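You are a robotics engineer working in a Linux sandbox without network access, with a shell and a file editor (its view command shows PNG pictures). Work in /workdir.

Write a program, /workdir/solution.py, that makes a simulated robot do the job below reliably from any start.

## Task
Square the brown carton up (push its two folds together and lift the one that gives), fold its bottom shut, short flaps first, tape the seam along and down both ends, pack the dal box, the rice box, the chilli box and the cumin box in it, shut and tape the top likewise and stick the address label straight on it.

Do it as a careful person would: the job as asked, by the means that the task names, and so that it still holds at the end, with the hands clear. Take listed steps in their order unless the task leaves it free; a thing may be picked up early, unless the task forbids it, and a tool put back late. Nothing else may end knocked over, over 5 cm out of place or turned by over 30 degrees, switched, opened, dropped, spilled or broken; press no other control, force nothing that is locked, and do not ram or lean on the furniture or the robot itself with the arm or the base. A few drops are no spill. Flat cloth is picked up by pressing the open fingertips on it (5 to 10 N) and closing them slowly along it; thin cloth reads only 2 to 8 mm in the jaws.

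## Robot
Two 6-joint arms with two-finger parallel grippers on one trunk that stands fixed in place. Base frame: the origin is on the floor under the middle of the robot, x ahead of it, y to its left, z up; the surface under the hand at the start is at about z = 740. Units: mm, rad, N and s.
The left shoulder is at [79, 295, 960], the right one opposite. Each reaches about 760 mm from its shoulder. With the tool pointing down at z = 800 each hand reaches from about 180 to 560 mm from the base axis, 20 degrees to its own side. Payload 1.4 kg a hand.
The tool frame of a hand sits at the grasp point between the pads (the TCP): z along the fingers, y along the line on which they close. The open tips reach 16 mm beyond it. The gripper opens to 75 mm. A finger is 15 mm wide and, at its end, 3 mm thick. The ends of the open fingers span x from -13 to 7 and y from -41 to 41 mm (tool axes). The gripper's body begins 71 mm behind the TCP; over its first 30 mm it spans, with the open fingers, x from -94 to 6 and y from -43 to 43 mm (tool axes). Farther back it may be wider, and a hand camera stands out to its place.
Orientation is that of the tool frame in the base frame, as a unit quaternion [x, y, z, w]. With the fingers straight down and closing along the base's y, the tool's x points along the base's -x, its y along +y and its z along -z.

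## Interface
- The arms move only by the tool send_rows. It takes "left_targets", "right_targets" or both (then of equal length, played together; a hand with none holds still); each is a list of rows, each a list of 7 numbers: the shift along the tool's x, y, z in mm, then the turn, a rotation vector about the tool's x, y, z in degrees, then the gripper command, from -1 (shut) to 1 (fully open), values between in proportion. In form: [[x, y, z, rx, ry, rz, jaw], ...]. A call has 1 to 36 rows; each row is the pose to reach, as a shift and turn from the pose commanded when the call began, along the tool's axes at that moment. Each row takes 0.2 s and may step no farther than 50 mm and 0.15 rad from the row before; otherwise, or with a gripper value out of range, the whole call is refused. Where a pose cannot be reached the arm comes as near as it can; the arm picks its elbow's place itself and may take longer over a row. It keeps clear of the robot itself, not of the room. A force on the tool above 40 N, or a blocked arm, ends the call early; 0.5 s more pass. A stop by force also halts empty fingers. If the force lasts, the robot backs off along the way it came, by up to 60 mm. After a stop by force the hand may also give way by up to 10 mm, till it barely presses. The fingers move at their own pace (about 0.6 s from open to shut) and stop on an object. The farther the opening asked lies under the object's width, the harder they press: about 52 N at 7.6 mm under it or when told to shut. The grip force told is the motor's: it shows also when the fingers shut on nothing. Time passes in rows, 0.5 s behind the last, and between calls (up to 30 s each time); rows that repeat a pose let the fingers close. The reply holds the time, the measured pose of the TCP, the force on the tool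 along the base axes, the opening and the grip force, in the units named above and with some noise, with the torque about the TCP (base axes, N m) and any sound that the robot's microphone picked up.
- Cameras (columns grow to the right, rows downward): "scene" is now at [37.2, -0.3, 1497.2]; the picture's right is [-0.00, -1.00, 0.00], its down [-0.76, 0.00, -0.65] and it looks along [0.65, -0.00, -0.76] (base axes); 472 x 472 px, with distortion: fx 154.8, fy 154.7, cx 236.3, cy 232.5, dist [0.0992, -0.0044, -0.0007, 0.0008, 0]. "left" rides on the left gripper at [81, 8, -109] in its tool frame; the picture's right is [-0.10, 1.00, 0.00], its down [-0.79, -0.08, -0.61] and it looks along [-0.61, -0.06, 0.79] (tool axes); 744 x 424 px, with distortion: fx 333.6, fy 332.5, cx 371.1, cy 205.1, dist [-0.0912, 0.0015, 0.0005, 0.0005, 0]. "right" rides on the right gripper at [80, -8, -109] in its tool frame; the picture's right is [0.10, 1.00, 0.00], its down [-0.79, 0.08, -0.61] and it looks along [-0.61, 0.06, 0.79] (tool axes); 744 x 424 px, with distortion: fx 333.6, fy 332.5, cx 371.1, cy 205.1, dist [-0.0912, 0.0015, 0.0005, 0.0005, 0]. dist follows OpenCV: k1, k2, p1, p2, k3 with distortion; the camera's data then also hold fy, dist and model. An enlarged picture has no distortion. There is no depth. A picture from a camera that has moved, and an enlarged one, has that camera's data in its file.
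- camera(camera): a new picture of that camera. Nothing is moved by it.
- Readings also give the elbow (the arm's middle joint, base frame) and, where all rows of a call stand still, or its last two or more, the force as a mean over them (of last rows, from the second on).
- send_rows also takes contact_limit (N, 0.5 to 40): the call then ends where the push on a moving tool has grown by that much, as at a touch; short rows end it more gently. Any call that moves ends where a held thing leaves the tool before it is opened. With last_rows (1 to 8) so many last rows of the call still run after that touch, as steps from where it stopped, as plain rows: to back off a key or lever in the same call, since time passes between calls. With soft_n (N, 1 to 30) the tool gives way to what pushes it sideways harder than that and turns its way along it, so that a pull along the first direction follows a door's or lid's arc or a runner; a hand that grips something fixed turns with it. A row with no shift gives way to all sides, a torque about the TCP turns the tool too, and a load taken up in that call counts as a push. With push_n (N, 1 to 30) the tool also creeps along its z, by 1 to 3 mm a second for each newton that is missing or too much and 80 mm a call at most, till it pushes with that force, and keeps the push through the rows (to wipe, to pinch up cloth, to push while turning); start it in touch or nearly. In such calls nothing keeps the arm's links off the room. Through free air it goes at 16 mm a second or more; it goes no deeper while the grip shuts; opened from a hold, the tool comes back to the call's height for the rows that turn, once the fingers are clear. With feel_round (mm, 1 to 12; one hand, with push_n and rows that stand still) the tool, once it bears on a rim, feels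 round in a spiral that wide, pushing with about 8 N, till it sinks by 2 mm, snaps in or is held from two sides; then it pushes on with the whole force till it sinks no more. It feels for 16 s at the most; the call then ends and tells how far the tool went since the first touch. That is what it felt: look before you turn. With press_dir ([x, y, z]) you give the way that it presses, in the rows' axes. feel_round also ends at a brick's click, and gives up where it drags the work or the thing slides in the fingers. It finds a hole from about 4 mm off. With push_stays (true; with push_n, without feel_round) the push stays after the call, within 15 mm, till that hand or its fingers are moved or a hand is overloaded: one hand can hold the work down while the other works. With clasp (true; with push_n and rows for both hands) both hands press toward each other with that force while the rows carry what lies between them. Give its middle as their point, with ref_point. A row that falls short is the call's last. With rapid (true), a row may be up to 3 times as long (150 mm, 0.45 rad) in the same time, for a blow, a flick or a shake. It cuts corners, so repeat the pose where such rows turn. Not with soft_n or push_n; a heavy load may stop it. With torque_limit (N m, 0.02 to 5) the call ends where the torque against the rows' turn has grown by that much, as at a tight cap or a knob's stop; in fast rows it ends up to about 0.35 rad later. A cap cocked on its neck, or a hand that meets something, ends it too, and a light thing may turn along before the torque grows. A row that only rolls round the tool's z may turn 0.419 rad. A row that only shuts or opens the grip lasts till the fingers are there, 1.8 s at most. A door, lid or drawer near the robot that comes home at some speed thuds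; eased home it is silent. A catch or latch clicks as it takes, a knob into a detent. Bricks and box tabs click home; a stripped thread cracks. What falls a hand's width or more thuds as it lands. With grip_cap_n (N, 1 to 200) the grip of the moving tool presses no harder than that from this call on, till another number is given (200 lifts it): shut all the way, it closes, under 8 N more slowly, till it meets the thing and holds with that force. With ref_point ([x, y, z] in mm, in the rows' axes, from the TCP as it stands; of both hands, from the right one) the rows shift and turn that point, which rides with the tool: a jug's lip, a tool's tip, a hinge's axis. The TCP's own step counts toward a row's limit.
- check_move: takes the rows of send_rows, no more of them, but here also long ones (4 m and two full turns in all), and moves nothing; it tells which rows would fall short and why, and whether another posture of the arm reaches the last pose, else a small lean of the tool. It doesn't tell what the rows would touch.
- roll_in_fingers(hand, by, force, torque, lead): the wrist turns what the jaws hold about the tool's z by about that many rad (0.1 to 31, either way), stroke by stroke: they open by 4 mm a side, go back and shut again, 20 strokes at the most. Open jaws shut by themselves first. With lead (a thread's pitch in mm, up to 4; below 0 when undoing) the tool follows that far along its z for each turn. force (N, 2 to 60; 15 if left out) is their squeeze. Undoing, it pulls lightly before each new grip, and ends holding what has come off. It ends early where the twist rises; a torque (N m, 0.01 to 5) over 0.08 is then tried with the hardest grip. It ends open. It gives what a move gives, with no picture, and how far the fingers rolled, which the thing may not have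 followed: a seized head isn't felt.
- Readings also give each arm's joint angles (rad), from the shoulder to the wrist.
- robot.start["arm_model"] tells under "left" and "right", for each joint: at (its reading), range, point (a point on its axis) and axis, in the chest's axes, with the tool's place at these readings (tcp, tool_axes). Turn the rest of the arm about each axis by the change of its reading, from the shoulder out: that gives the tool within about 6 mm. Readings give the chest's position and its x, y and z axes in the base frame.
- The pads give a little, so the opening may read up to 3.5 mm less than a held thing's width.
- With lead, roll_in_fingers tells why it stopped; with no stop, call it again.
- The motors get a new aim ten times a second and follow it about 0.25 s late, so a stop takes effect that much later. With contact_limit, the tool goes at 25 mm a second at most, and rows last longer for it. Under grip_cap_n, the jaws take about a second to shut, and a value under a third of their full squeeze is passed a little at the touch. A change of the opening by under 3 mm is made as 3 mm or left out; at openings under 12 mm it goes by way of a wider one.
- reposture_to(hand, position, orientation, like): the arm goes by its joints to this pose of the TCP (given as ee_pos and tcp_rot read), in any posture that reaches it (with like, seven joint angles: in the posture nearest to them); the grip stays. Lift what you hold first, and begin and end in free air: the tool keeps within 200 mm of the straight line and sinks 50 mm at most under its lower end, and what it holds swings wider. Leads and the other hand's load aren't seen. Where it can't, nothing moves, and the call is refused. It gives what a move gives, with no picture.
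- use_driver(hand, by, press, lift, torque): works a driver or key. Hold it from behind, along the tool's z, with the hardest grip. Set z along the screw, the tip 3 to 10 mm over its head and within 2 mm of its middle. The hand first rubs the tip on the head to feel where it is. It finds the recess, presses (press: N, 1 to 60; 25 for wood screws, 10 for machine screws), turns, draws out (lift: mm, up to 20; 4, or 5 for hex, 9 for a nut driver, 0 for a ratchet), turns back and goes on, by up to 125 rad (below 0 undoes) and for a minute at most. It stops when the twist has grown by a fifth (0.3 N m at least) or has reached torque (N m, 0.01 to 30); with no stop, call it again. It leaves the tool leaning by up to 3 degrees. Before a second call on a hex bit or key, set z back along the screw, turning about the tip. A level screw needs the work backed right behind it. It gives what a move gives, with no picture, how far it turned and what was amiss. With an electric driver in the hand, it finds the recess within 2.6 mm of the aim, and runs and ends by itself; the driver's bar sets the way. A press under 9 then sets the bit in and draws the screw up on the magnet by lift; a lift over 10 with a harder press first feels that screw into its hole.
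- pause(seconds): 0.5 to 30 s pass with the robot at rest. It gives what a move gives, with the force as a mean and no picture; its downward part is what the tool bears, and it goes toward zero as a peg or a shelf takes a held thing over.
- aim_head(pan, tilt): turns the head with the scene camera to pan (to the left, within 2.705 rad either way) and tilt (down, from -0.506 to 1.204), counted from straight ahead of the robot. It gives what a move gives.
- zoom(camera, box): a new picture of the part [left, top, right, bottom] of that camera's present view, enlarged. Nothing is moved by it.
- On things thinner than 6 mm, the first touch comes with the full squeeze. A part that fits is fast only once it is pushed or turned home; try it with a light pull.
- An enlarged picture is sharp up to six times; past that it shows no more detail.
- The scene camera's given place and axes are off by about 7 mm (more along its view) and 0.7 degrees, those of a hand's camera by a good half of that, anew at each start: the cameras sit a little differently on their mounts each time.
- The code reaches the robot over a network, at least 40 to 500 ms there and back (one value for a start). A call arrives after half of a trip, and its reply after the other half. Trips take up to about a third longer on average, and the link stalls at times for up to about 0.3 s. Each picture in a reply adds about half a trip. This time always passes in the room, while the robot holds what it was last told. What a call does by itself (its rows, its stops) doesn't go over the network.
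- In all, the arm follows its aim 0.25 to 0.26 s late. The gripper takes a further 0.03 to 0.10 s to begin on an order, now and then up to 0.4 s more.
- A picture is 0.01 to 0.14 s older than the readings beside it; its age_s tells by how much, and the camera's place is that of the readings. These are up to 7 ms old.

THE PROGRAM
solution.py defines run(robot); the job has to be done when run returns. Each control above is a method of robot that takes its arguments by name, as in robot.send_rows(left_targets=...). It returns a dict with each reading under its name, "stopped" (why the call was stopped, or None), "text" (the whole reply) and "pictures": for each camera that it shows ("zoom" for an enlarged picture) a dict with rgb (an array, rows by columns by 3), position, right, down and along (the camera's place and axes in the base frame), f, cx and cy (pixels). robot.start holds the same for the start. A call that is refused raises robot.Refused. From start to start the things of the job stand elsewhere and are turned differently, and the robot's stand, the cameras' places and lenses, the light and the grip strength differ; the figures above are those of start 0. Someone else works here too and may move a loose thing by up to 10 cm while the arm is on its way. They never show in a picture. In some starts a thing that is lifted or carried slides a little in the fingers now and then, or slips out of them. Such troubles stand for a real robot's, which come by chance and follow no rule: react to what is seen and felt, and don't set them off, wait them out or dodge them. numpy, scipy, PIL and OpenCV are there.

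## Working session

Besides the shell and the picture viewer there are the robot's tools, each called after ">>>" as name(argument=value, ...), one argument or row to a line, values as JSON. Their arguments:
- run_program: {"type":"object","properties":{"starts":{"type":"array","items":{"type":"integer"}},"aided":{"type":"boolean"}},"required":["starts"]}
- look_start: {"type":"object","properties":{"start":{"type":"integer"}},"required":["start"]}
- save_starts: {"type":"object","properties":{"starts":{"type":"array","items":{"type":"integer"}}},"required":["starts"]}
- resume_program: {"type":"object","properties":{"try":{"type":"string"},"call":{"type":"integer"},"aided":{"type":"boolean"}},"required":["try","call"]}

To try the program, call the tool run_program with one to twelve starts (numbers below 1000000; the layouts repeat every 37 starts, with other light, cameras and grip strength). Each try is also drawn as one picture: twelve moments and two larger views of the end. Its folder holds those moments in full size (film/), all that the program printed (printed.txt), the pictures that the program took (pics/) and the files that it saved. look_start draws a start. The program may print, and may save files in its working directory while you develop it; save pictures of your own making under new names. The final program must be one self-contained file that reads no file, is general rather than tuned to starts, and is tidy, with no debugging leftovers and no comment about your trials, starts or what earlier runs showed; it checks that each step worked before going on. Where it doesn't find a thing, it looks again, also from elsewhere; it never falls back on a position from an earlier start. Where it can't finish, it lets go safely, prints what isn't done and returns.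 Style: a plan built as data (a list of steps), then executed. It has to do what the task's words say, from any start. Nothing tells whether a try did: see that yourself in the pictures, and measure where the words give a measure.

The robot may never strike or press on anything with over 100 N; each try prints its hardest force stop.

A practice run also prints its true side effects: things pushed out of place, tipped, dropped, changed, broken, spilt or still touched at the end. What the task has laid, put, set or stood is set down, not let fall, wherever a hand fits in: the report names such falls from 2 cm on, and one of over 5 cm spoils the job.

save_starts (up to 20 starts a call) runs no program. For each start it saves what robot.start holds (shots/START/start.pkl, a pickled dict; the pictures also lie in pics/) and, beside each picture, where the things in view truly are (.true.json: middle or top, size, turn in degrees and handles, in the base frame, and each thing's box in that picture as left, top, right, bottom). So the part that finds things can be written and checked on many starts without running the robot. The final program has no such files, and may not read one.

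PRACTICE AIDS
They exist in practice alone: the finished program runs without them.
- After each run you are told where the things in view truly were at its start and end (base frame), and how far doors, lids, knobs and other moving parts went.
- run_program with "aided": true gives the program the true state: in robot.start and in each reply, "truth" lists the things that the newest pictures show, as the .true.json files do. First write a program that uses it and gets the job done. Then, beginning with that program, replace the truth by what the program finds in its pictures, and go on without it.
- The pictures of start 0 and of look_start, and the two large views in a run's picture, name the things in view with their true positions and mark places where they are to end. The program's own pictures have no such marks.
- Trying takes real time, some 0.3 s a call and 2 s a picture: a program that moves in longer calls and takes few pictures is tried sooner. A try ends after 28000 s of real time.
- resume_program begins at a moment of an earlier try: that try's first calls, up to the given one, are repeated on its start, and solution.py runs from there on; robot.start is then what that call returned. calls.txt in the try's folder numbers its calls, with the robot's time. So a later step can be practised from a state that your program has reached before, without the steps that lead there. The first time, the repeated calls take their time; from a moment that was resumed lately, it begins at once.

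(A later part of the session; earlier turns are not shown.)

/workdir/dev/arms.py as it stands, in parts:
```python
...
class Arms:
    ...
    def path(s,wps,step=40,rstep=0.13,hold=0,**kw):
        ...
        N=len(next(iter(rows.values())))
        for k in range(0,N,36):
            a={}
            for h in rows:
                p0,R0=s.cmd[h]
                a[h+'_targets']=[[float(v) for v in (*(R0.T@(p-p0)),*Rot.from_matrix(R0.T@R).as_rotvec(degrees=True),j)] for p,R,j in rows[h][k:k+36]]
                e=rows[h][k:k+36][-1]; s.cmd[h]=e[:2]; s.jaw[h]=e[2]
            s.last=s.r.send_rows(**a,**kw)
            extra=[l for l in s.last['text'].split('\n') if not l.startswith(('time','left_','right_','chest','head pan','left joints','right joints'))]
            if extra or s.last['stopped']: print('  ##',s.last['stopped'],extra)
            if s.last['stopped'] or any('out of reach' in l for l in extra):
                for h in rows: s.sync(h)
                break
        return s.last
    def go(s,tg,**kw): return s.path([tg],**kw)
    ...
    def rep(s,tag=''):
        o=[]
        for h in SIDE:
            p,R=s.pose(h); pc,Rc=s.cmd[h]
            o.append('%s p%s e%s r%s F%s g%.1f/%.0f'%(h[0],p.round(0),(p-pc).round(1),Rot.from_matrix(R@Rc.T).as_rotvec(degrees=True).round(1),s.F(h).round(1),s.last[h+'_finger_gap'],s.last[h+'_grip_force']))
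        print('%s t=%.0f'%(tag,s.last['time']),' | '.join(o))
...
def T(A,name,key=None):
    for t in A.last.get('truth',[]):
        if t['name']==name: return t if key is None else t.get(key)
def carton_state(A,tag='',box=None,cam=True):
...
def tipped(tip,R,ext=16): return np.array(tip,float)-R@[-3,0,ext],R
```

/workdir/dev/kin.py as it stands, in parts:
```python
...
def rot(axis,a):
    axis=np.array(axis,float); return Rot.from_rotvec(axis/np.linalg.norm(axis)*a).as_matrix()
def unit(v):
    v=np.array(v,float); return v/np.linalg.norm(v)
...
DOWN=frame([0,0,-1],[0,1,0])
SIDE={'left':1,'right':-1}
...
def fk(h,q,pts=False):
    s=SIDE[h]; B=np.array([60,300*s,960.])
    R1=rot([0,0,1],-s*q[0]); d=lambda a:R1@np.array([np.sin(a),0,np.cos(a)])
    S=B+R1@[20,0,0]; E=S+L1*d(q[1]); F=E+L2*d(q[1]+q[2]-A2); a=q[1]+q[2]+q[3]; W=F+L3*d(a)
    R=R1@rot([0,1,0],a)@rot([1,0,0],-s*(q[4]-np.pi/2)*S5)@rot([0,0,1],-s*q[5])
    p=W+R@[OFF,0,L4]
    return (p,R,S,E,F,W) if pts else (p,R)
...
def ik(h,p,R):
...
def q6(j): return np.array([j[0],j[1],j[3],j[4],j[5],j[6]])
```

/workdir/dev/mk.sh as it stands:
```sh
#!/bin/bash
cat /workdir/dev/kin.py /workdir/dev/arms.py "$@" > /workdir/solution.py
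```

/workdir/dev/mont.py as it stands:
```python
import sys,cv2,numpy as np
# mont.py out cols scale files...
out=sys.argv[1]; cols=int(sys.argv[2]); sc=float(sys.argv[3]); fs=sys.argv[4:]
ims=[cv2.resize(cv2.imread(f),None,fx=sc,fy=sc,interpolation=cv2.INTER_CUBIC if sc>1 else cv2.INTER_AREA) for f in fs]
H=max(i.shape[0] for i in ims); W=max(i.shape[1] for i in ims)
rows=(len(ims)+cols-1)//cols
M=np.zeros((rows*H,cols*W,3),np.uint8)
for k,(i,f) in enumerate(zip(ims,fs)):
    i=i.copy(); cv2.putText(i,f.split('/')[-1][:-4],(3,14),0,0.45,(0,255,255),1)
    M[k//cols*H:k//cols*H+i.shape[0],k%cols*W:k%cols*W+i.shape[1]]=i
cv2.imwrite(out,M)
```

>>> run_program(
  starts=[19],
  aided=true,
)

```text
start 19: the program ran to its end; ended at 22 s after 17 calls; force stops 0; side effects: kit carton right is still touched; picture: runs/006_start19/film.png
truly, at the start (base frame, mm): brown carton middle [399.0, -44.0, 742.0], turned -89.0 degrees; dal box middle [542.0, 183.0, 773.0], turned 64.0 degrees; brown carton inside top [354.0, -44.0, 828.0], turned -89.0 degrees; rice box middle [439.0, 307.0, 773.0], turned -74.0 degrees; chilli box middle [420.0, 195.0, 770.0], turned 172.0 degrees; cumin box middle [598.0, 400.0, 770.0], turned 137.0 degrees; address label middle [761.0, -380.0, 815.0], turned -112.0 degrees; brown carton front bottom flap middle [305.0, -45.0, 742.0], turned to 0.0 degrees (shut 90.0, open 0.0); brown carton left bottom flap middle [309.0, -9.0, 749.0], turned to 0.0 degrees (shut 90.0, open 0.0); brown carton back bottom flap middle [307.0, -214.0, 752.0], turned to 0.0 degrees (shut 90.0, open 0.0); brown carton left wall middle [399.0, -9.0, 749.0], turned to 2.0 degrees (shut 90.0, open 0.0); brown carton back wall middle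 [400.0, -214.0, 752.0], turned to 178.0 degrees (shut 90.0, open 0.0); brown carton left top flap middle [489.0, -8.0, 749.0], turned to 0.0 degrees (shut 90.0, open 0.0); brown carton front top flap middle [493.0, -43.0, 742.0], turned to 0.0 degrees (shut 90.0, open 0.0); brown carton back top flap middle [494.0, -213.0, 752.0], turned to 0.0 degrees (shut 90.0, open 0.0)
truly, at the end (base frame, mm): brown carton middle [399.0, -44.0, 742.0], turned -89.0 degrees; dal box middle [542.0, 183.0, 773.0], turned 64.0 degrees; brown carton inside top [354.0, -44.0, 828.0], turned -89.0 degrees; rice box middle [439.0, 307.0, 773.0], turned -74.0 degrees; chilli box middle [420.0, 195.0, 770.0], turned 172.0 degrees; cumin box middle [598.0, 400.0, 770.0], turned 137.0 degrees; address label middle [761.0, -380.0, 815.0], turned -112.0 degrees; brown carton right wall middle [401.0, -249.0, 745.0], turned to 2.0 degrees (shut 90.0, open 0.0); brown carton left wall middle [399.0, -9.0, 749.0], turned to 2.0 degrees (shut 90.0, open 0.0); brown carton right bottom flap middle [311.0, -250.0, 745.0], turned to -0.0 degrees (shut 90.0, open 0.0); brown carton back wall middle [400.0, -214.0, 752.0], turned to 178.0 degrees (shut 90.0, open 0.0); brown carton left top flap middle [489.0, -8.0, 749.0], turned to 0.0 degrees (shut 90.0, open 0.0); brown carton left bottom flap middle [309.0, -9.0, 749.0], turned to 0.0 degrees (shut 90.0, open 0.0); brown carton back bottom flap middle [307.0, -214.0, 752.0], turned to 0.0 degrees (shut 90.0, open 0.0); brown carton back top flap middle [494.0, -213.0, 752.0], turned to 0.0 degrees (shut 90.0, open 0.0); red tape gun middle [528.0, -411.0, 769.0], turned 19.0 degrees
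truly, parts that move: brown carton front bottom flap turns from 90 (shut) to 0 (open) degrees: 0 at the start, 0 to 0 on the way, 0 at the end; brown carton left bottom flap turns from 90 (shut) to 0 (open) degrees: 0 at the start, 0 to 0 on the way, 0 at the end; brown carton back bottom flap turns from 90 (shut) to 0 (open) degrees: 0 at the start, 0 to 0 on the way, 0 at the end; brown carton left wall turns from 90 (shut) to 0 (open) degrees: 2 at the start, 2 to 2 on the way, 2 at the end; brown carton back wall turns from 90 (shut) to 0 (open) degrees: 178 at the start, 178 to 178 on the way, 178 at the end; brown carton left top flap turns from 90 (shut) to 0 (open) degrees: 0 at the start, 0 to 0 on the way, 0 at the end; brown carton front top flap turns from 90 (shut) to 0 (open) degrees: 0 at the start, 0 to 0 on the way, 0 at the end; brown carton back top flap turns from 90 (shut) to 0 (open) degrees: 0 at the start, 0 to 0 on the way, 0 at the end
.5 0.8 0.3] g0.0/41 | r p[ 394. -368.  786.] e[-1.6 -1.5  1.9] r[-0.3 -0.3 -0.1] F[-0.4 -0.1  1.2] g0.0/41
z755 t=7 l p[397.  98. 769.] e[ 1.3 -0.5 -0.2] r[ 0.1 -0.2  0.2] F[0.4 0.8 0.7] g0.0/42 | r p[ 395. -368.  770.] e[-1.2 -1.2  1.6] r[-0.3 -0.3 -0.1] F[-0.3  0.4  0.5] g0.0/42
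z748 t=8 l p[397.  99. 762.] e[ 1.3 -0.2  0. ] r[ 0.2 -0.2  0.2] F[-1.  -0.5  0.7] g0.0/42 | r p[ 396. -368.  764.] e[-0.5 -1.2  1.6] r[-0.5 -0.4 -0.1] F[ 0.7 -0.1  0.3] g0.0/42
z744 t=10 l p[397.  98. 761.] e[ 1.4 -0.5  3. ] r[ 0.1 -0.2  0.2] F[-1.9  1.8  2.9] g0.0/42 | r p[ 395. -368.  760.] e[-0.7 -0.5  2. ] r[-0.3 -0.4  0. ] F[-0.8  0.5  1.2] g0.0/42
z740 t=11 l p[398.  99. 761.] e[ 1.5 -0.3  6.7] r[ 0.1 -0.1  0.3] F[-2.3  1.3  4.4] g0.0/42 | r p[ 395. -368.  756.] e[-0.6 -0.5  1.6] r[-0.3 -0.2 -0.1] F[-1.2  0.5  0.5] g0.0/42
z736 t=12 l p[398.  98. 760.] e[ 1.5 -0.6 10.2] r[-0.  -0.1  0.1] F[-0.9  1.7  5.9] g0.0/42 | r p[ 396. -368.  755.] e[-0.5 -0.5  5.3] r[-0.3 -0.2 -0.1] F[-1.1 -0.1  1.9] g0.0/41
z732 t=13 l p[397.  98. 760.] e[ 1.4 -0.7 14. ] r[-0.6  0.2  0.3] F[-2.6  2.6  6.6] g0.0/42 | r p[ 396. -368.  755.] e[-0.3 -0.6  9.1] r[-0.3 -0.2 -0.1] F[-1.4  1.1  4.1] g0.0/42
z728 t=14 l p[397.  98. 760.] e[ 1.4 -0.6 17.8] r[-1.   0.3  0.4] F[-3.3  3.1  9.9] g0.0/42 | r p[ 396. -368.  755.] e[ 0.2 -1.1 12.7] r[ 0.  -0.1 -0.3] F[-1.  -0.2  6.2] g0.0/42
z742 t=16 l p[398.  98. 761.] e[ 1.5 -0.5  4.9] r[-1.   0.3  0.4] F[0.5 1.6 3.3] g0.0/42 | r p[ 395. -368.  756.] e[-0.9 -0.6 -0.2] r[ 0.1  0.1 -0.2] F[ 0.9 -0.5 -0.2] g0.0/42
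    down C:[399.0, -44.0, 742.0]/-89.0/0 i:[354.0, -44.0, 828.0]/-89.0/None lw:2.0 ltf:0.0 lbf:0.0 bw:178.0 ftf:0.0 fbf:0.0 bbf:0.0 btf:0.0
in8 t=18 l p[397.  97. 761.] e[1.  6.2 5.7] r[-0.   0.7  0.8] F[-0.4  4.1  5.2] g0.0/41 | r p[ 396. -359.  756.] e[ 0.4 -4.1  0.6] r[-0.5 -0.4 -0.2] F[ 0.9 -1.5  0.7] g0.0/42
in12 t=19 l p[397.  97. 761.] e[1.2 9.7 5.7] r[0.7 0.9 1. ] F[-1.2  3.9  4.1] g0.0/41 | r p[ 397. -354.  755.] e[ 1.2 -5.4  0.4] r[-0.7 -0.4 -0.2] F[ 1.5 -3.2  1.3] g0.0/42
in16 t=20 l p[397.  96. 761.] e[ 0.9 12.9  5.9] r[1.1 0.8 1.2] F[0.3 4.8 6.3] g0.0/42 | r p[ 398. -347.  756.] e[ 1.9 -3.8  0.6] r[-0.7 -0.4 -0.1] F[2.4 0.2 0. ] g0.0/41
in20 t=22 l p[398.  88. 761.] e[2.5 8.7 5.9] r[1.4 0.  0.9] F[-0.2  3.2  4.7] g0.0/42 | r p[ 398. -341.  755.] e[ 1.7 -3.7  0.4] r[-0.6 -0.5 -0. ] F[-0.3 -0.3  0.3] g0.0/41
    in C:[399.0, -44.0, 742.0]/-89.0/0 i:[354.0, -44.0, 828.0]/-89.0/None lw:2.0 bw:178.0 ltf:0.0 lbf:0.0 bbf:0.0 btf:0.0 ftf:0.0 fbf:0.0
```

```bash
cd /workdir; python3 dev/mont.py v/a.png 2 1.3 $(ls runs/006_start19/pics/*zoom.png); cat runs/006_start19/calls.txt | tail -3
```

```text
15 20.4 s send_rows
16 21.8 s send_rows
17 21.9 s zoom
```

View /workdir/v/a.png

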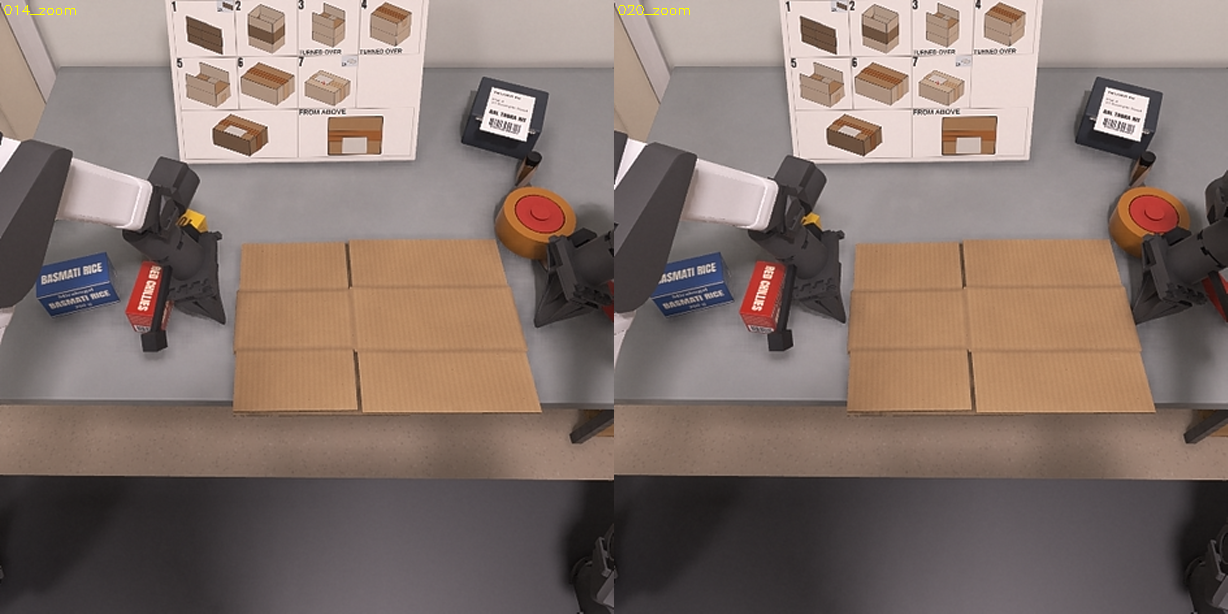

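```bash
cd /workdir; cat > dev/e2.py <<'E'
def run(robot):
    A=Arms(robot); robot.aim_head(pan=0,tilt=0.95)
    BOX=[130,130,350,350]
    cx,yl,yr=399,76,-334
    RL=rot([1,0,0],np.radians(-30))@DOWN; RR=rot([1,0,0],np.radians(30))@DOWN
    A.go({'left':(*tipped([cx,yl+15,860],RL),-1),'right':(*tipped([cx,yr-20,860],RR),-1)},hold=2)
    A.go({'left':tipped([cx,yl+15,744],RL),'right':tipped([cx,yr-20,741],RR)},step=20,hold=2); A.rep()
    A.go({'left':tipped([cx,yl-15,743],RL),'right':tipped([cx,yr+22,741],RR)},step=5,hold=2); A.rep()
    def arc(th,pre=18):
        t=np.radians(th); P=np.array([cx,yl-240-170*np.cos(t),742+170*np.sin(t)])
        return P+pre*unit(np.array([cx,yl,742])-P)
    th0=0
    for th,pre in ((10,20),(30,20),(60,15),(90,8),(110,5)):
        A.path([{'right':tipped(arc(t,pre),RR)} for t in np.arange(th0+2.5,th+.1,2.5)],hold=1); th0=th; A.rep('th%d'%th)
        carton_state(A,'',BOX)
E
dev/mk.sh dev/e2.py
```

```text
(no output)
```

>>> run_program(
  starts=[19],
  aided=true,
)

```text
start 19: the program ran to its end; ended at 22 s after 14 calls; force stops 0; side effects: none; picture: runs/007_start19/film.png
truly, at the start (base frame, mm): brown carton middle [399.0, -44.0, 742.0], turned -89.0 degrees; dal box middle [542.0, 183.0, 773.0], turned 64.0 degrees; brown carton inside top [354.0, -44.0, 828.0], turned -89.0 degrees; rice box middle [439.0, 307.0, 773.0], turned -74.0 degrees; chilli box middle [420.0, 195.0, 770.0], turned 172.0 degrees; cumin box middle [598.0, 400.0, 770.0], turned 137.0 degrees; address label middle [761.0, -380.0, 815.0], turned -112.0 degrees; brown carton front bottom flap middle [305.0, -45.0, 742.0], turned to 0.0 degrees (shut 90.0, open 0.0); brown carton left bottom flap middle [309.0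, -9.0, 749.0], turned to 0.0 degrees (shut 90.0, open 0.0); brown carton back bottom flap middle [307.0, -214.0, 752.0], turned to 0.0 degrees (shut 90.0, open 0.0); brown carton left wall middle [399.0, -9.0, 749.0], turned to 2.0 degrees (shut 90.0, open 0.0); brown carton back wall middle [400.0, -214.0, 752.0], turned to 178.0 degrees (shut 90.0, open 0.0); brown carton left top flap middle [489.0, -8.0, 749.0], turned to 0.0 degrees (shut 90.0, open 0.0); brown carton front top flap middle [493.0, -43.0, 742.0], turned to 0.0 degrees (shut 90.0, open 0.0); brown carton back top flap middle [494.0, -213.0, 752.0], turned to 0.0 degrees (shut 90.0, open 0.0)
truly, at the end (base frame, mm): brown carton middle [426.0, -30.0, 742.0], turned -77.0 degrees; dal box middle [542.0, 183.0, 773.0], turned 64.0 degrees; brown carton inside top [382.0, -40.0, 828.0], turned -77.0 degrees; rice box middle [439.0, 307.0, 773.0], turned -74.0 degrees; chilli box middle [420.0, 195.0, 770.0], turned 172.0 degrees; cumin box middle [598.0, 400.0, 770.0], turned 137.0 degrees; address label middle [761.0, -380.0, 815.0], turned -112.0 degrees; brown carton left wall middle [417.0, 4.0, 749.0], turned to 2.0 degrees (shut 90.0, open 0.0); brown carton left top flap middle [505.0, 25.0, 748.0], turned to 0.3 degrees (shut 90.0, open 0.0); brown carton left bottom flap middle [330.0, -17.0, 748.0], turned to 0.3 degrees (shut 90.0, open 0.0); brown carton front top flap middle [517.0, -8.0, 742.0], turned to 0.0 degrees (shut 90.0, open 0.0); brown carton front bottom flap middle [334.0, -52.0, 742.0], turned to 0.0 degrees (shut 90.0, open 0.0); brown carton back wall middle [465.0, -195.0, 752.0], turned to 178.0 degrees (shut 90.0, open 0.0); brown carton back bottom flap middle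 [374.0, -217.0, 751.0], turned to 0.3 degrees (shut 90.0, open 0.0); red tape gun middle [528.0, -411.0, 769.0], turned 19.0 degrees; brown carton back top flap middle [556.0, -173.0, 751.0], turned to 0.3 degrees (shut 90.0, open 0.0)
truly, parts that move: brown carton front bottom flap turns from 90 (shut) to 0 (open) degrees: 0 at the start, 0 to 0 on the way, 0 at the end; brown carton left bottom flap turns from 90 (shut) to 0 (open) degrees: 0 at the start, 0 to 0.4 on the way, 0.3 at the end; brown carton back bottom flap turns from 90 (shut) to 0 (open) degrees: 0 at the start, 0 to 0.8 on the way, 0.3 at the end; brown carton left wall turns from 90 (shut) to 0 (open) degrees: 2 at the start, 2 to 2 on the way, 2 at the end; brown carton back wall turns from 90 (shut) to 0 (open) degrees: 178 at the start, 178 to 178 on the way, 178 at the end; brown carton left top flap turns from 90 (shut) to 0 (open) degrees: 0 at the start, 0 to 0.4 on the way, 0.3 at the end; brown carton front top flap turns from 90 (shut) to 0 (open) degrees: 0 at the start, 0 to 0 on the way, 0 at the end; brown carton back top flap turns from 90 (shut) to 0 (open) degrees: 0 at the start, 0 to 0.8 on the way, 0.3 at the end
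 t=6 l p[398.  99. 761.] e[ 1.9 -0.4  2.9] r[-0.  -0.3  0.2] F[0.  1.8 3.3] g0.0/41 | r p[ 396. -363.  756.] e[-0.2 -1.3  1.5] r[-0.5 -0.1  0.1] F[ 0.  -0.4  1.2] g0.0/41
 t=9 l p[397.  81. 761.] e[ 1.2 12.1  3.9] r[1.8 0.3 0.7] F[-1.4  5.4  4.1] g0.0/41 | r p[ 398. -339.  755.] e[  2.3 -18.6   0.5] r[-2.7 -0.8 -0.6] F[-0.1 -6.3  3.4] g0.0/42
th10 t=11 l p[397.  81. 761.] e[ 1.1 12.1  3.9] r[1.8 0.3 0.7] F[-1.6  4.4  4.4] g0.0/42 | r p[ 400. -338.  776.] e[  4.4 -18.2  -7.7] r[-3.5 -1.5 -0.1] F[ 0.5 -4.9 -1.5] g0.0/42
     C:[400.0, -43.0, 748.0]/-89.0/3 i:[355.0, -40.0, 834.0]/-89.0/None lw:2.0 ltf:0.0 bw:178.0 lbf:0.0 bbf:0.0 ftf:0.0 fbf:0.0 btf:0.0
th30 t=13 l p[397.  81. 761.] e[ 1.1 12.1  3.9] r[1.8 0.3 0.7] F[-1.   4.5  3.9] g0.0/41 | r p[ 404. -330.  828.] e[  8.4 -30.   -8.4] r[-5.8 -2.7 -0. ] F[ 0.9 -7.3  0.9] g0.0/42
     C:[401.0, -41.0, 763.0]/-88.0/10 i:[356.0, -27.0, 848.0]/-88.0/None lw:2.0 ltf:0.0 lbf:0.0 bw:178.0 ftf:-0.0 bbf:0.0 fbf:-0.0 btf:0.0
th60 t=17 l p[397.  82. 761.] e[ 1.2 12.6  3.9] r[1.8 0.3 0.9] F[-0.4  6.6  5.1] g0.0/41 | r p[ 414. -308.  891.] e[ 18.3 -65.2  -5.8] r[-12.8  -5.5  -0.7] F[ -0.3 -15.6   4.3] g0.0/42
     C:[404.0, -37.0, 781.0]/-87.0/19 i:[358.0, -11.0, 863.0]/-87.0/None lw:2.0 ltf:0.0 lbf:0.0 bw:178.0 ftf:-0.0 fbf:-0.0 bbf:0.0 btf:0.0
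th90 t=20 l p[398.  86. 761.] e[ 1.5 16.9  3.8] r[2.3 0.7 1.1] F[0.1 7.9 8.2] g0.0/41 | r p[ 439. -284.  922.] e[  43.2 -118.1    0.6] r[-25.1 -11.6  -4. ] F[  3.6 -27.1  11.3] g0.0/41
     C:[412.0, -29.0, 790.0]/-83.0/24 i:[363.0, 1.0, 869.0]/-83.0/None lw:2.0 ltf:0.0 lbf:0.0 bw:178.0 ftf:-0.0 bbf:0.0 fbf:-0.0 btf:0.0
  ## stopped in row 7 (right hand): the arm was blocked (hand on something outside); the commanded pose is now the measured one ['stops so far: 1', 'stopped in row 7 (right hand): the arm was blocked (hand on something outside); the commanded pose is now the measured one']
th110 t=22 l p[397.  96. 761.] e[ 0.6 26.6  4.3] r[4.2 1.3 1.9] F[ 0.1  1.7 -0.9] g0.0/42 | r p[ 480. -279.  935.] e[0. 0. 0.] r[0. 0. 0.] F[2.7 0.3 0.9] g0.0/41
     C:[426.0, -30.0, 742.0]/-77.0/0 i:[382.0, -40.0, 828.0]/-77.0/None lw:2.0 ltf:0.3 lbf:0.3 ftf:0.0 fbf:0.0 bw:178.0 bbf:0.3 btf:0.3
```

```bash
cd /workdir; cat > dev/last.sh <<'E'
#!/bin/bash
# montage of the newest run's zooms: last.sh cols scale [pattern] [tail n]
cd /workdir; d=$(ls -d runs/* | sort | tail -1); echo $d
python3 dev/mont.py v/a.png $1 $2 $(ls $d/pics/*${3:-zoom}*.png | tail -${4:-99})
E
chmod +x dev/last.sh; dev/last.sh 3 1
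```

```text
runs/007_start19
```

View /workdir/v/a.png

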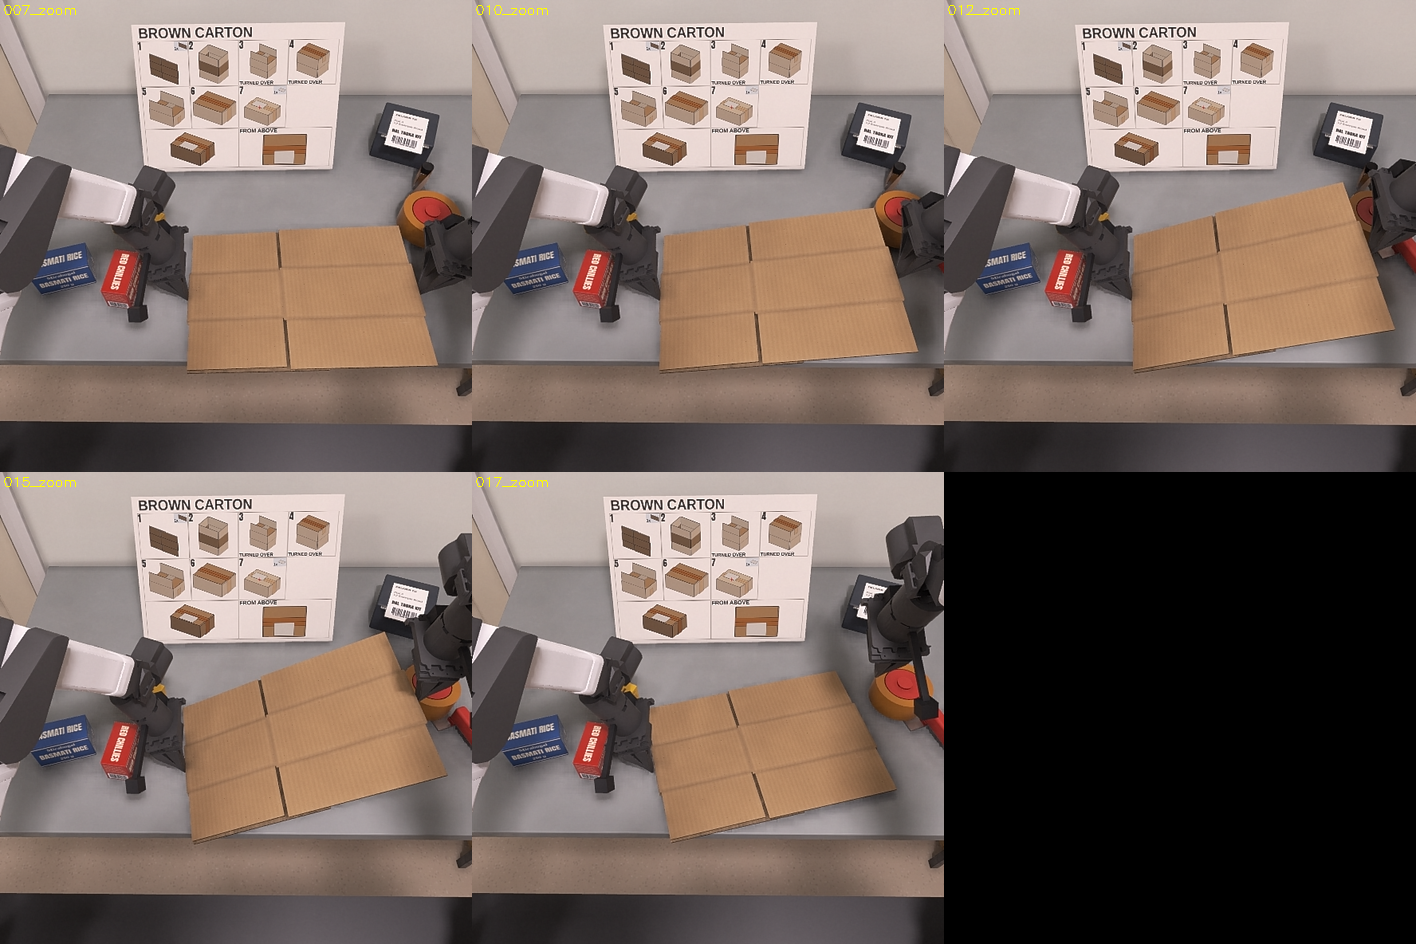

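```bash
cd /workdir; python3 - <<'E'
s=open('dev/arms.py').read()
s=s.replace("""            extra=[l for""","""            with open('log.jsonl','a') as f: f.write(json.dumps({h:dict(qc=list(ik(h,*s.cmd[h])[0]),q=list(q6(s.last[h+'_joint angles'])),F=s.last[h+'_contact_force'],M=s.last[h+'_wrist_torque'],stop=s.last['stopped']) for h in SIDE})+'\\n')
            extra=[l for""")
s+='''
def jac(h,q):
    p,R=fk(h,q); J=np.zeros((6,6))
    for i in range(6):
        d=np.zeros(6); d[i]=1e-5; p2,R2=fk(h,q+d); J[:3,i]=(p2-p)/1e-5/1000; J[3:,i]=Rot.from_matrix(R2@R.T).as_rotvec()/1e-5
    return J
KP=np.array([80,80,80,10,10,10.])
def forced(h,p,R,F,at=None):
    """command that leaves the tool at (p,R) while it pushes with F"""
    q,_=ik(h,p,R); F=np.array(F,float); M=np.zeros(3) if at is None else np.cross((np.array(at)-p)/1000,F)
    return fk(h,q+jac(h,q).T@np.r_[F,M]/KP)
def tstate(A):
    o=[]
    for t in A.last.get('truth',[]):
        n=t['name']
        if n.startswith('brown') and not n.endswith('inside'):
            n=''.join(w[0] for w in n.split()[2:]) or 'C'
            o.append('%s:%s'%(n,t['now']) if 'now' in t else '%s:%s/%s/%s'%(n,t.get('centre'),t.get('yaw'),t.get('tilt')))
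    return ' '.join(sorted(o))
'''
open('dev/arms.py','w').write(s)
E
cat > dev/e2.py <<'E'
def run(robot):
    A=Arms(robot); robot.aim_head(pan=0,tilt=0.95)
    BOX=[130,130,350,350]
    cx,yl,yr=399,76,-334
    RL=rot([1,0,0],np.radians(-35))@DOWN
    A.go({'left':(*tipped([cx,yl+15,860],RL),-1),'right':(*tipped([cx,yr-20,860],DOWN),-1)},hold=2)
    carton_state(A,'',BOX)
    for tilt,dz in ((5,1),(35,6),(35,9)):
        RR=rot([1,0,0],np.radians(tilt))@DOWN
        A.go({'left':tipped([cx,yl+15,746],RL),'right':tipped([cx,yr-20,741+dz],RR)},step=20,hold=2); A.rep('tilt%d dz%d'%(tilt,dz))
        def cmd(P,lift):
            return {'left':forced('left',*tipped([cx,yl+1,746],RL),[0,-P,-2]),'right':forced('right',*tipped([cx,yr-3,741+dz+lift],RR),[0,P,0])}
        for P,lift in ((3,0),(12,0),(12,12),(22,12),(32,12)):
            A.go(cmd(P,lift),step=8,hold=2); A.rep('P%d l%d'%(P,lift)); print('    ',tstate(A)[:130])
        carton_state(A,'',BOX)
        A.go(cmd(10,0),step=15,hold=0)
        A.go(cmd(0,0),step=15,hold=0)
E
dev/mk.sh dev/e2.py
```

```text
(no output)
```

>>> run_program(
  starts=[19],
  aided=true,
)

```text
start 19: the program ran to its end; ended at 49 s after 30 calls; force stops 0; side effects: kit carton back is still touched; picture: runs/008_start19/film.png
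truly, at the start (base frame, mm): brown carton middle [399.0, -44.0, 742.0], turned -89.0 degrees; dal box middle [542.0, 183.0, 773.0], turned 64.0 degrees; brown carton inside top [354.0, -44.0, 828.0], turned -89.0 degrees; rice box middle [439.0, 307.0, 773.0], turned -74.0 degrees; chilli box middle [420.0, 195.0, 770.0], turned 172.0 degrees; cumin box middle [598.0, 400.0, 770.0], turned 137.0 degrees; address label middle [761.0, -380.0, 815.0], turned -112.0 degrees; brown carton front bottom flap middle [305.0, -45.0, 742.0], turned to 0.0 degrees (shut 90.0, open 0.0); brown carton left bottom flap middle [309.0, -9.0, 749.0], turned to 0.0 degrees (shut 90.0, open 0.0); brown carton back bottom flap middle [307.0, -214.0, 752.0], turned to 0.0 degrees (shut 90.0, open 0.0); brown carton left wall middle [399.0, -9.0, 749.0], turned to 2.0 degrees (shut 90.0, open 0.0); brown carton back wall middle [400.0, -214.0, 752.0], turned to 178.0 degrees (shut 90.0, open 0.0); brown carton left top flap middle [489.0, -8.0, 749.0], turned to 0.0 degrees (shut 90.0, open 0.0); brown carton front top flap middle [493.0, -43.0, 742.0], turned to 0.0 degrees (shut 90.0, open 0.0); brown carton back top flap middle [494.0, -213.0, 752.0], turned to 0.0 degrees (shut 90.0, open 0.0)
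truly, at the end (base frame, mm): brown carton middle [380.0, -156.0, 746.0], turned -73.0 degrees; dal box middle [542.0, 183.0, 773.0], turned 64.0 degrees; brown carton inside top [338.0, -172.0, 833.0], turned -73.0 degrees; rice box middle [439.0, 307.0, 773.0], turned -74.0 degrees; chilli box middle [421.0, 198.0, 770.0], turned 172.0 degrees; cumin box middle [598.0, 400.0, 770.0], turned 137.0 degrees; address label middle [761.0, -380.0, 815.0], turned -112.0 degrees; brown carton back wall middle [429.0, -319.0, 750.0], turned to 178.0 degrees (shut 90.0, open 0.0); brown carton back bottom flap middle [339.0, -346.0, 750.0], turned to 0.2 degrees (shut 90.0, open 0.0); brown carton back top flap middle [519.0, -292.0, 750.0], turned to 0.2 degrees (shut 90.0, open 0.0); brown carton left top flap middle [456.0, -97.0, 754.0], turned to 0.3 degrees (shut 90.0, open 0.0); brown carton front bottom flap middle [290.0, -183.0, 746.0], turned to 0.1 degrees (shut 90.0, open 0.0); brown carton left wall middle [369.0, -123.0, 754.0], turned to 2.0 degrees (shut 90.0, open 0.0); red tape gun middle [541.0, -461.0, 769.0], turned -6.0 degrees; brown carton front top flap middle [469.0, -129.0, 746.0], turned to 0.0 degrees (shut 90.0, open 0.0); brown carton left bottom flap middle [283.0, -149.0, 754.0], turned to 0.2 degrees (shut 90.0, open 0.0)
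truly, parts that move: brown carton front bottom flap turns from 90 (shut) to 0 (open) degrees: 0 at the start, 0 to 0.1 on the way, 0.1 at the end; brown carton left bottom flap turns from 90 (shut) to 0 (open) degrees: 0 at the start, 0 to 0.2 on the way, 0.2 at the end; brown carton back bottom flap turns from 90 (shut) to 0 (open) degrees: 0 at the start, 0 to 0.2 on the way, 0.2 at the end; brown carton left wall turns from 90 (shut) to 0 (open) degrees: 2 at the start, 2 to 8.4 on the way, 2 at the end; brown carton back wall turns from 90 (shut) to 0 (open) degrees: 178 at the start, 171.6 to 178 on the way, 178 at the end; brown carton left top flap turns from 90 (shut) to 0 (open) degrees: 0 at the start, 0 to 0.3 on the way, 0.3 at the end; brown carton front top flap turns from 90 (shut) to 0 (open) degrees: 0 at the start, 0 to 0.2 on the way, 0 at the end; brown carton back top flap turns from 90 (shut) to 0 (open) degrees: 0 at the start, 0 to 0.2 on the way, 0.2 at the end
29 l p[397.  81. 763.] e[  5.8  64.6 -36. ] r[14.6  1.4  5.6] F[-0.6 19.4  3.2] g0.0/42 | r p[ 393. -335.  778.] e[ 16.3 -70.  -31.9] r[-16.1  -8.3   3.3] F[  0.3 -20.    1.4] g0.0/42
     C:[399.0, -42.0, 742.0]/-90.0/0 bbf:0.0 btf:0.0 bw:172.8 fbf:0.0 ftf:0.2 lbf:0.0 ltf:0.0 lw:7.2 rbf:-0.0
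P32 l12 t=31 l p[396.  78. 764.] e[ 13.5  90.1 -59.3] r[21.8  1.4  9.3] F[-0.1 29.3  2.2] g0.0/41 | r p[ 391. -331.  782.] e[ 20.9 -97.2 -50.3] r[-23.3 -13.2   5.6] F[ -0.1 -29.2   2.7] g0.0/42
     C:[399.0, -42.0, 742.0]/-90.0/0 bbf:0.0 btf:0.0 bw:171.6 fbf:0.0 ftf:0.2 lbf:0.0 ltf:0.0 lw:8.4 rbf:-0.0
     C:[399.0, -42.0, 742.0]/-90.0/0 i:[354.0, -42.0, 828.0]/-90.0/None lw:8.4 ltf:0.0 rbf:-0.0 lbf:0.0 bw:171.6 bbf:0.0 ftf:0.2 fbf:0.0 btf:0.0
tilt35 dz9 t=36 l p[399.  97. 761.] e[ 3.2 -3.6  2.1] r[-0.5 -0.5 -0.3] F[ 0.7 -0.8 -0.4] g0.0/42 | r p[ 397. -364.  765.] e[ 0.8 -1.3  2.1] r[ 0.2 -0.1 -0.1] F[-1.3  0.2 -0.1] g0.0/42
P3 l0 t=38 l p[398.  87. 761.] e[3.6 7.9 3. ] r[ 0.5 -0.2  0.7] F[-0.1  4.5  3.8] g0.0/42 | r p[ 394. -340.  764.] e[ 0.8 -6.2 -2.9] r[-1.  -0.4 -0.2] F[ 0.7 -2.1 -0.6] g0.0/42
     C:[399.0, -40.0, 742.0]/-90.0/0 bbf:0.0 btf:0.0 bw:178.0 fbf:0.0 ftf:0.2 lbf:0.0 ltf:0.0 lw:2.0 rbf:-0.0
P12 l0 t=40 l p[392.  54. 772.] e[-2.5  5.1 -4. ] r[1.5 0.6 0.4] F[-0.4  1.3 -0.6] g0.0/42 | r p[ 385. -301.  782.] e[ 1.1 -2.2  0.1] r[-0.4 -0.3  0.1] F[0.3 0.4 0.3] g0.0/41
     C:[397.0, -76.0, 746.0]/-88.0/2 bbf:0.0 btf:-0.0 bw:178.0 fbf:0.0 ftf:0.2 lbf:0.0 ltf:0.0 lw:2.0 rbf:0.0
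P12 l12 t=41 l p[392.  54. 773.] e[-2.4  5.1 -3.9] r[1.5 0.6 0.4] F[ 1.5  1.3 -1.7] g0.0/41 | r p[ 384. -300.  791.] e[-1.  -1.1 -3.1] r[-0.2  0.3 -0.1] F[ 0.8 -0.3 -1. ] g0.0/42
     C:[397.0, -76.0, 746.0]/-88.0/2 bbf:0.0 btf:-0.0 bw:178.0 fbf:0.0 ftf:0.2 lbf:0.0 ltf:0.0 lw:2.0 rbf:0.0
P22 l12 t=44 l p[388.  22. 793.] e[-2.7  5.1 -5.7] r[1.3 0.8 0.4] F[0.1 1.  0. ] g0.0/42 | r p[ 376. -266.  812.] e[-0.2 -1.3 -1.3] r[-0.4 -0.2  0.2] F[0.6 0.1 0.1] g0.0/42
     C:[400.0, -111.0, 761.0]/-84.0/5 bbf:0.0 btf:-0.0 bw:178.0 fbf:0.0 ftf:0.2 lbf:0.0 ltf:0.0 lw:2.0 rbf:0.0
P32 l12 t=46 l p[381.  -8. 818.] e[-1.6  3.4 -5.5] r[0.8 0.7 0.5] F[ 1.4 -1.3  0.1] g0.0/42 | r p[ 371. -236.  836.] e[ 0.5 -2.1  1.2] r[-0.2 -0.4  0.3] F[-0.4  0.4  0.2] g0.0/41
     C:[390.0, -144.0, 742.0]/-79.0/0 bbf:0.2 btf:0.2 bw:178.0 fbf:0.1 ftf:0.0 lbf:0.2 ltf:0.3 lw:2.0 rbf:0.0
     C:[390.0, -144.0, 742.0]/-79.0/0 i:[346.0, -153.0, 828.0]/-79.0/None lw:2.0 bw:178.0 bbf:0.2 ltf:0.3 fbf:0.1 lbf:0.2 ftf:0.0 btf:0.2
```

```bash
cd /workdir; dev/last.sh 4 0.8; d=$(ls -d runs/* | tail -1); head -c 3000 $d/printed.txt; ls $d
```

```text
runs/008_start19
     C:[399.0, -44.0, 742.0]/-89.0/0 i:[354.0, -44.0, 828.0]/-89.0/None lw:2.0 lbf:0.0 ltf:0.0 bw:178.0 bbf:0.0 fbf:0.0 ftf:0.0 btf:0.0
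tilt5 dz1 t=6 l p[398.  99. 761.] e[ 1.8 -0.9  2. ] r[-0.1 -0.3 -0. ] F[0.9 1.7 2.5] g0.0/41 | r p[ 396. -355.  760.] e[0.3 0.3 1.9] r[-0.3 -0.3 -0.2] F[0.1 0.  1.2] g0.0/41
P3 l0 t=8 l p[398.  86. 761.] e[3.2 7.  2.9] r[ 0.6 -0.2  0.6] F[-0.5  4.2  2.9] g0.0/41 | r p[ 396. -334.  759.] e[ 2.2 -8.8  0.8] r[-1.1 -0.4 -0.2] F[ 0.  -2.4  1. ] g0.0/42
     C:[399.0, -41.0, 742.0]/-89.0/0 bbf:0.0 btf:0.0 bw:178.0 fbf:0.0 ftf:0.0 lbf:0.0 ltf:0.0 lw:2.0
P12 l0 t=10 l p[397.  84. 762.] e[  2.1  35.8 -14.5] r[7.3 0.8 2.7] F[ 0.1 10.4  4.1] g0.0/41 | r p[ 395. -331.  760.] e[  8.2 -45.4  -3.6] r[-9.5 -2.   0.2] F[ -0.2 -10.8   0.5] g0.0/42
     C:[399.0, -41.0, 742.0]/-89.0/0 bbf:0.0 btf:0.0 bw:178.0 fbf:0.0 ftf:0.0 lbf:0.0 ltf:0.0 lw:2.0
P12 l12 t=12 l p[397.  84. 762.] e[  2.1  35.7 -14.4] r[7.3 0.8 2.7] F[-0.3 11.3  4.2] g0.0/42 | r p[ 394. -331.  768.] e[  6.2 -45.   -7. ] r[-9.5 -1.7  0.1] F[-0.2 -9.6  0.1] g0.0/42
     C:[398.0, -41.0, 744.0]/-90.0/1 bbf:0.0 btf:0.0 bw:178.0 fbf:0.0 ftf:0.0 lbf:0.0 ltf:0.0 lw:2.0
P22 l12 t=14 l p[397.  82. 763.] e[  5.6  65.1 -35.7] r[14.7  1.3  5.7] F[ 0.7 19.8  2.1] g0.0/41 | r p[ 394. -328.  771.] e[ 16.4 -83.7 -14.6] r[-18.5  -4.4   0.7] F[  0.8 -18.3  -0.1] g0.0/41
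     C:[398.0, -41.0, 742.0]/-90.0/0 bbf:0.0 btf:0.0 bw:174.3 fbf:0.0 ftf:0.2 lbf:0.0 ltf:0.0 lw:5.7
P32 l12 t=16 l p[396.  79. 764.] e[ 13.3  90.7 -59.5] r[21.9  1.4  9.3] F[ 0.6 28.   4. ] g0.0/41 | r p[ 394. -324.  774.] e[  27.2 -119.2  -26.9] r[-27.1  -7.6   2.1] F[ -1.1 -27.9   1.5] g0.0/41
     C:[399.0, -41.0, 742.0]/-90.0/0 bbf:0.0 btf:0.0 bw:173.3 fbf:0.0 ftf:0.2 lbf:0.0 ltf:0.0 lw:6.7
     C:[399.0, -41.0, 742.0]/-90.0/0 i:[354.0, -42.0, 829.0]/-90.0/None lw:6.7 bw:173.3 rbf:-0.0 ltf:0.0 lbf:0.0 bbf:0.0 btf:0.0 ftf:0.2 fbf:0.0
tilt35 dz6 t=22 l p[398.  96. 761.] e[ 2.4 -4.3  2.1] r[-0.7 -0.4 -0.2] F[ 0.5 -0.5  0.9] g0.0/41 | r p[ 397. -365.  761.] e[ 1.4 -1.5  1.1] r[-0.2 -0.1 -0. ] F[0.3 0.5 0.7] g0.0/41
P3 l0 t=24 l p[398.  86. 761.] e[3.4 6.8 3. ] r[0.6 0.1 0.7] F[0.5 3.9 4. ] g0.0/41 | r p[ 394. -341.  761.] e[ 0.8 -7.  -2.9] r[-1.2 -0.5 -0.2] F[ 0.  -2.1 -0.8] g0.0/42
     C:[399.0, -42.0, 742.0]/-90.0/0 bbf:0.0 btf:0.0 bw:178.0 fbf:0.0 ftf:0.2 lbf:0.0 ltf:0.0 lw:2.0 rbf:-0.0
P12 l0 t=26 l p[397.  84. 762.] e[  2.3  35.2 -14.3] r[7.2 0.9 2.8] F[-1.3 11.8  2.6] g0.0/41 | r p[ 394. -338.  763.] e[  9.7 -39.3 -15.6] r[-8.5 -4.2  1.3] F[  1.6 -10.6  -0.4] g0.0/42
     C:[399.0, -42.0, 742.0]/-90.0/0 bbf:0.0 btf:0.0 bw:177.9 fbf:0.0 ftf:0.2 lbf:0.0 ltf:0.0 lw:2.1 rbf:-0.0
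P12 l12 t=27 l p[397.  84. 762.] e[  2.3  35.2 -14.3] r[7.2 0.9 2.8] F[-1.  12.3  3.9] g0.0/41 | r p[ 393. -338.  772.] e[  8.2 -38.5 -18.3] r[-8.4 -3.8  1.3] F[ 0.3 -9.3 -1.2] g0.0/42
     C:[399.0, -42.0, 742.0]/-90.0/0 bbf:0.0 btf:0.0 bw:174.6 fbf:0.0 ftf:0.2 lbf:0.0 ltf:0.0 lw:5.4 rbf:-0.0
P22 l12 t=29 l p[397.  81. 763.] e[  5.8  64.6calls.txt
film
film.png
log.jsonl
pics
printed.txt
solution.py
```

```bash
cd /workdir; cat > dev/fitk.py <<'E'
exec(open('/workdir/dev/vw.py').read())
X=[];Y=[]
for f in sys.argv[1:]:
  for l in open(f):
    d=json.loads(l)
    for h in SIDE:
        e=d[h]
        if e['stop']: continue
        q=np.array(e['q']); tau=jac(h,q).T@np.r_[e['F'],e['M']]
        X.append(q-e['qc']); Y.append(tau)
X=np.array(X);Y=np.array(Y)
for j in range(6):
    k=(X[:,j]@Y[:,j])/(X[:,j]@X[:,j]); print(j,round(k,1),'res',np.std(Y[:,j]-k*X[:,j]).round(3),'range',np.abs(X[:,j]).max().round(3))
E
python3 dev/fitk.py runs/008_start19/log.jsonl
cat > dev/e2.py <<'E'
def run(robot):
    A=Arms(robot); robot.aim_head(pan=0,tilt=0.95)
    BOX=[130,120,350,340]
    cx,yl,yr=399,76,-334
    RL=rot([1,0,0],np.radians(-45))@DOWN;RR=rot([1,0,0],np.radians(35))@DOWN
    A.go({'left':(*tipped([cx,yl+15,860],RL),-1),'right':(*tipped([cx,yr-20,860],RR),-1)},hold=2)
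    carton_state(A,'',BOX)
    A.go({'left':tipped([cx,yl+12,746],RL),'right':tipped([cx,yr-20,746],RR)},step=20,hold=2); A.rep()
    def cmd(th,P):
        t=np.radians(th); Q=np.array([cx,yl-240-167*np.cos(t)-3*np.sin(t),741+170*np.sin(t)-12*np.sin(t/2)**2*2]); u=unit(np.array([cx,yl,742])-Q)
        R=rot([1,0,0],np.radians(min(20,th/3)))@RR
        return {'left':forced('left',*tipped([cx,yl+1,746],RL),[0,-P*u[1],-3]),'right':forced('right',*tipped(Q,R),u*P)}
    A.go(cmd(2,3),step=8,hold=1); A.go(cmd(2,18),step=12,hold=1); A.rep(); print(tstate(A))
    th0,P0=2,18
    for th,P in ((8,18),(25,8),(60,3),(90,2),(115,2)):
        n=int((th-th0)/3)
        A.path([cmd(th0+(th-th0)*i/n,P0+(P-P0)*i/n) for i in range(1,n+1)],hold=1); th0,P0=th,P; A.rep('th%d'%th); print('    ',tstate(A)[:130])
        if th>=60: carton_state(A,'',BOX)
    for th in (100,90,80,70):
        A.go(cmd(th,0),step=15,hold=1); A.rep('th%d'%th); print('    ',tstate(A)[:130])
    carton_state(A,'',BOX)
E
dev/mk.sh dev/e2.py
```

```text
0 77.0 res 0.327 range 0.124
1 79.0 res 0.353 range 0.033
2 68.3 res 0.548 range 0.045
3 10.0 res 0.272 range 0.192
4 10.1 res 0.124 range 0.476
5 9.6 res 0.058 range 0.12
```

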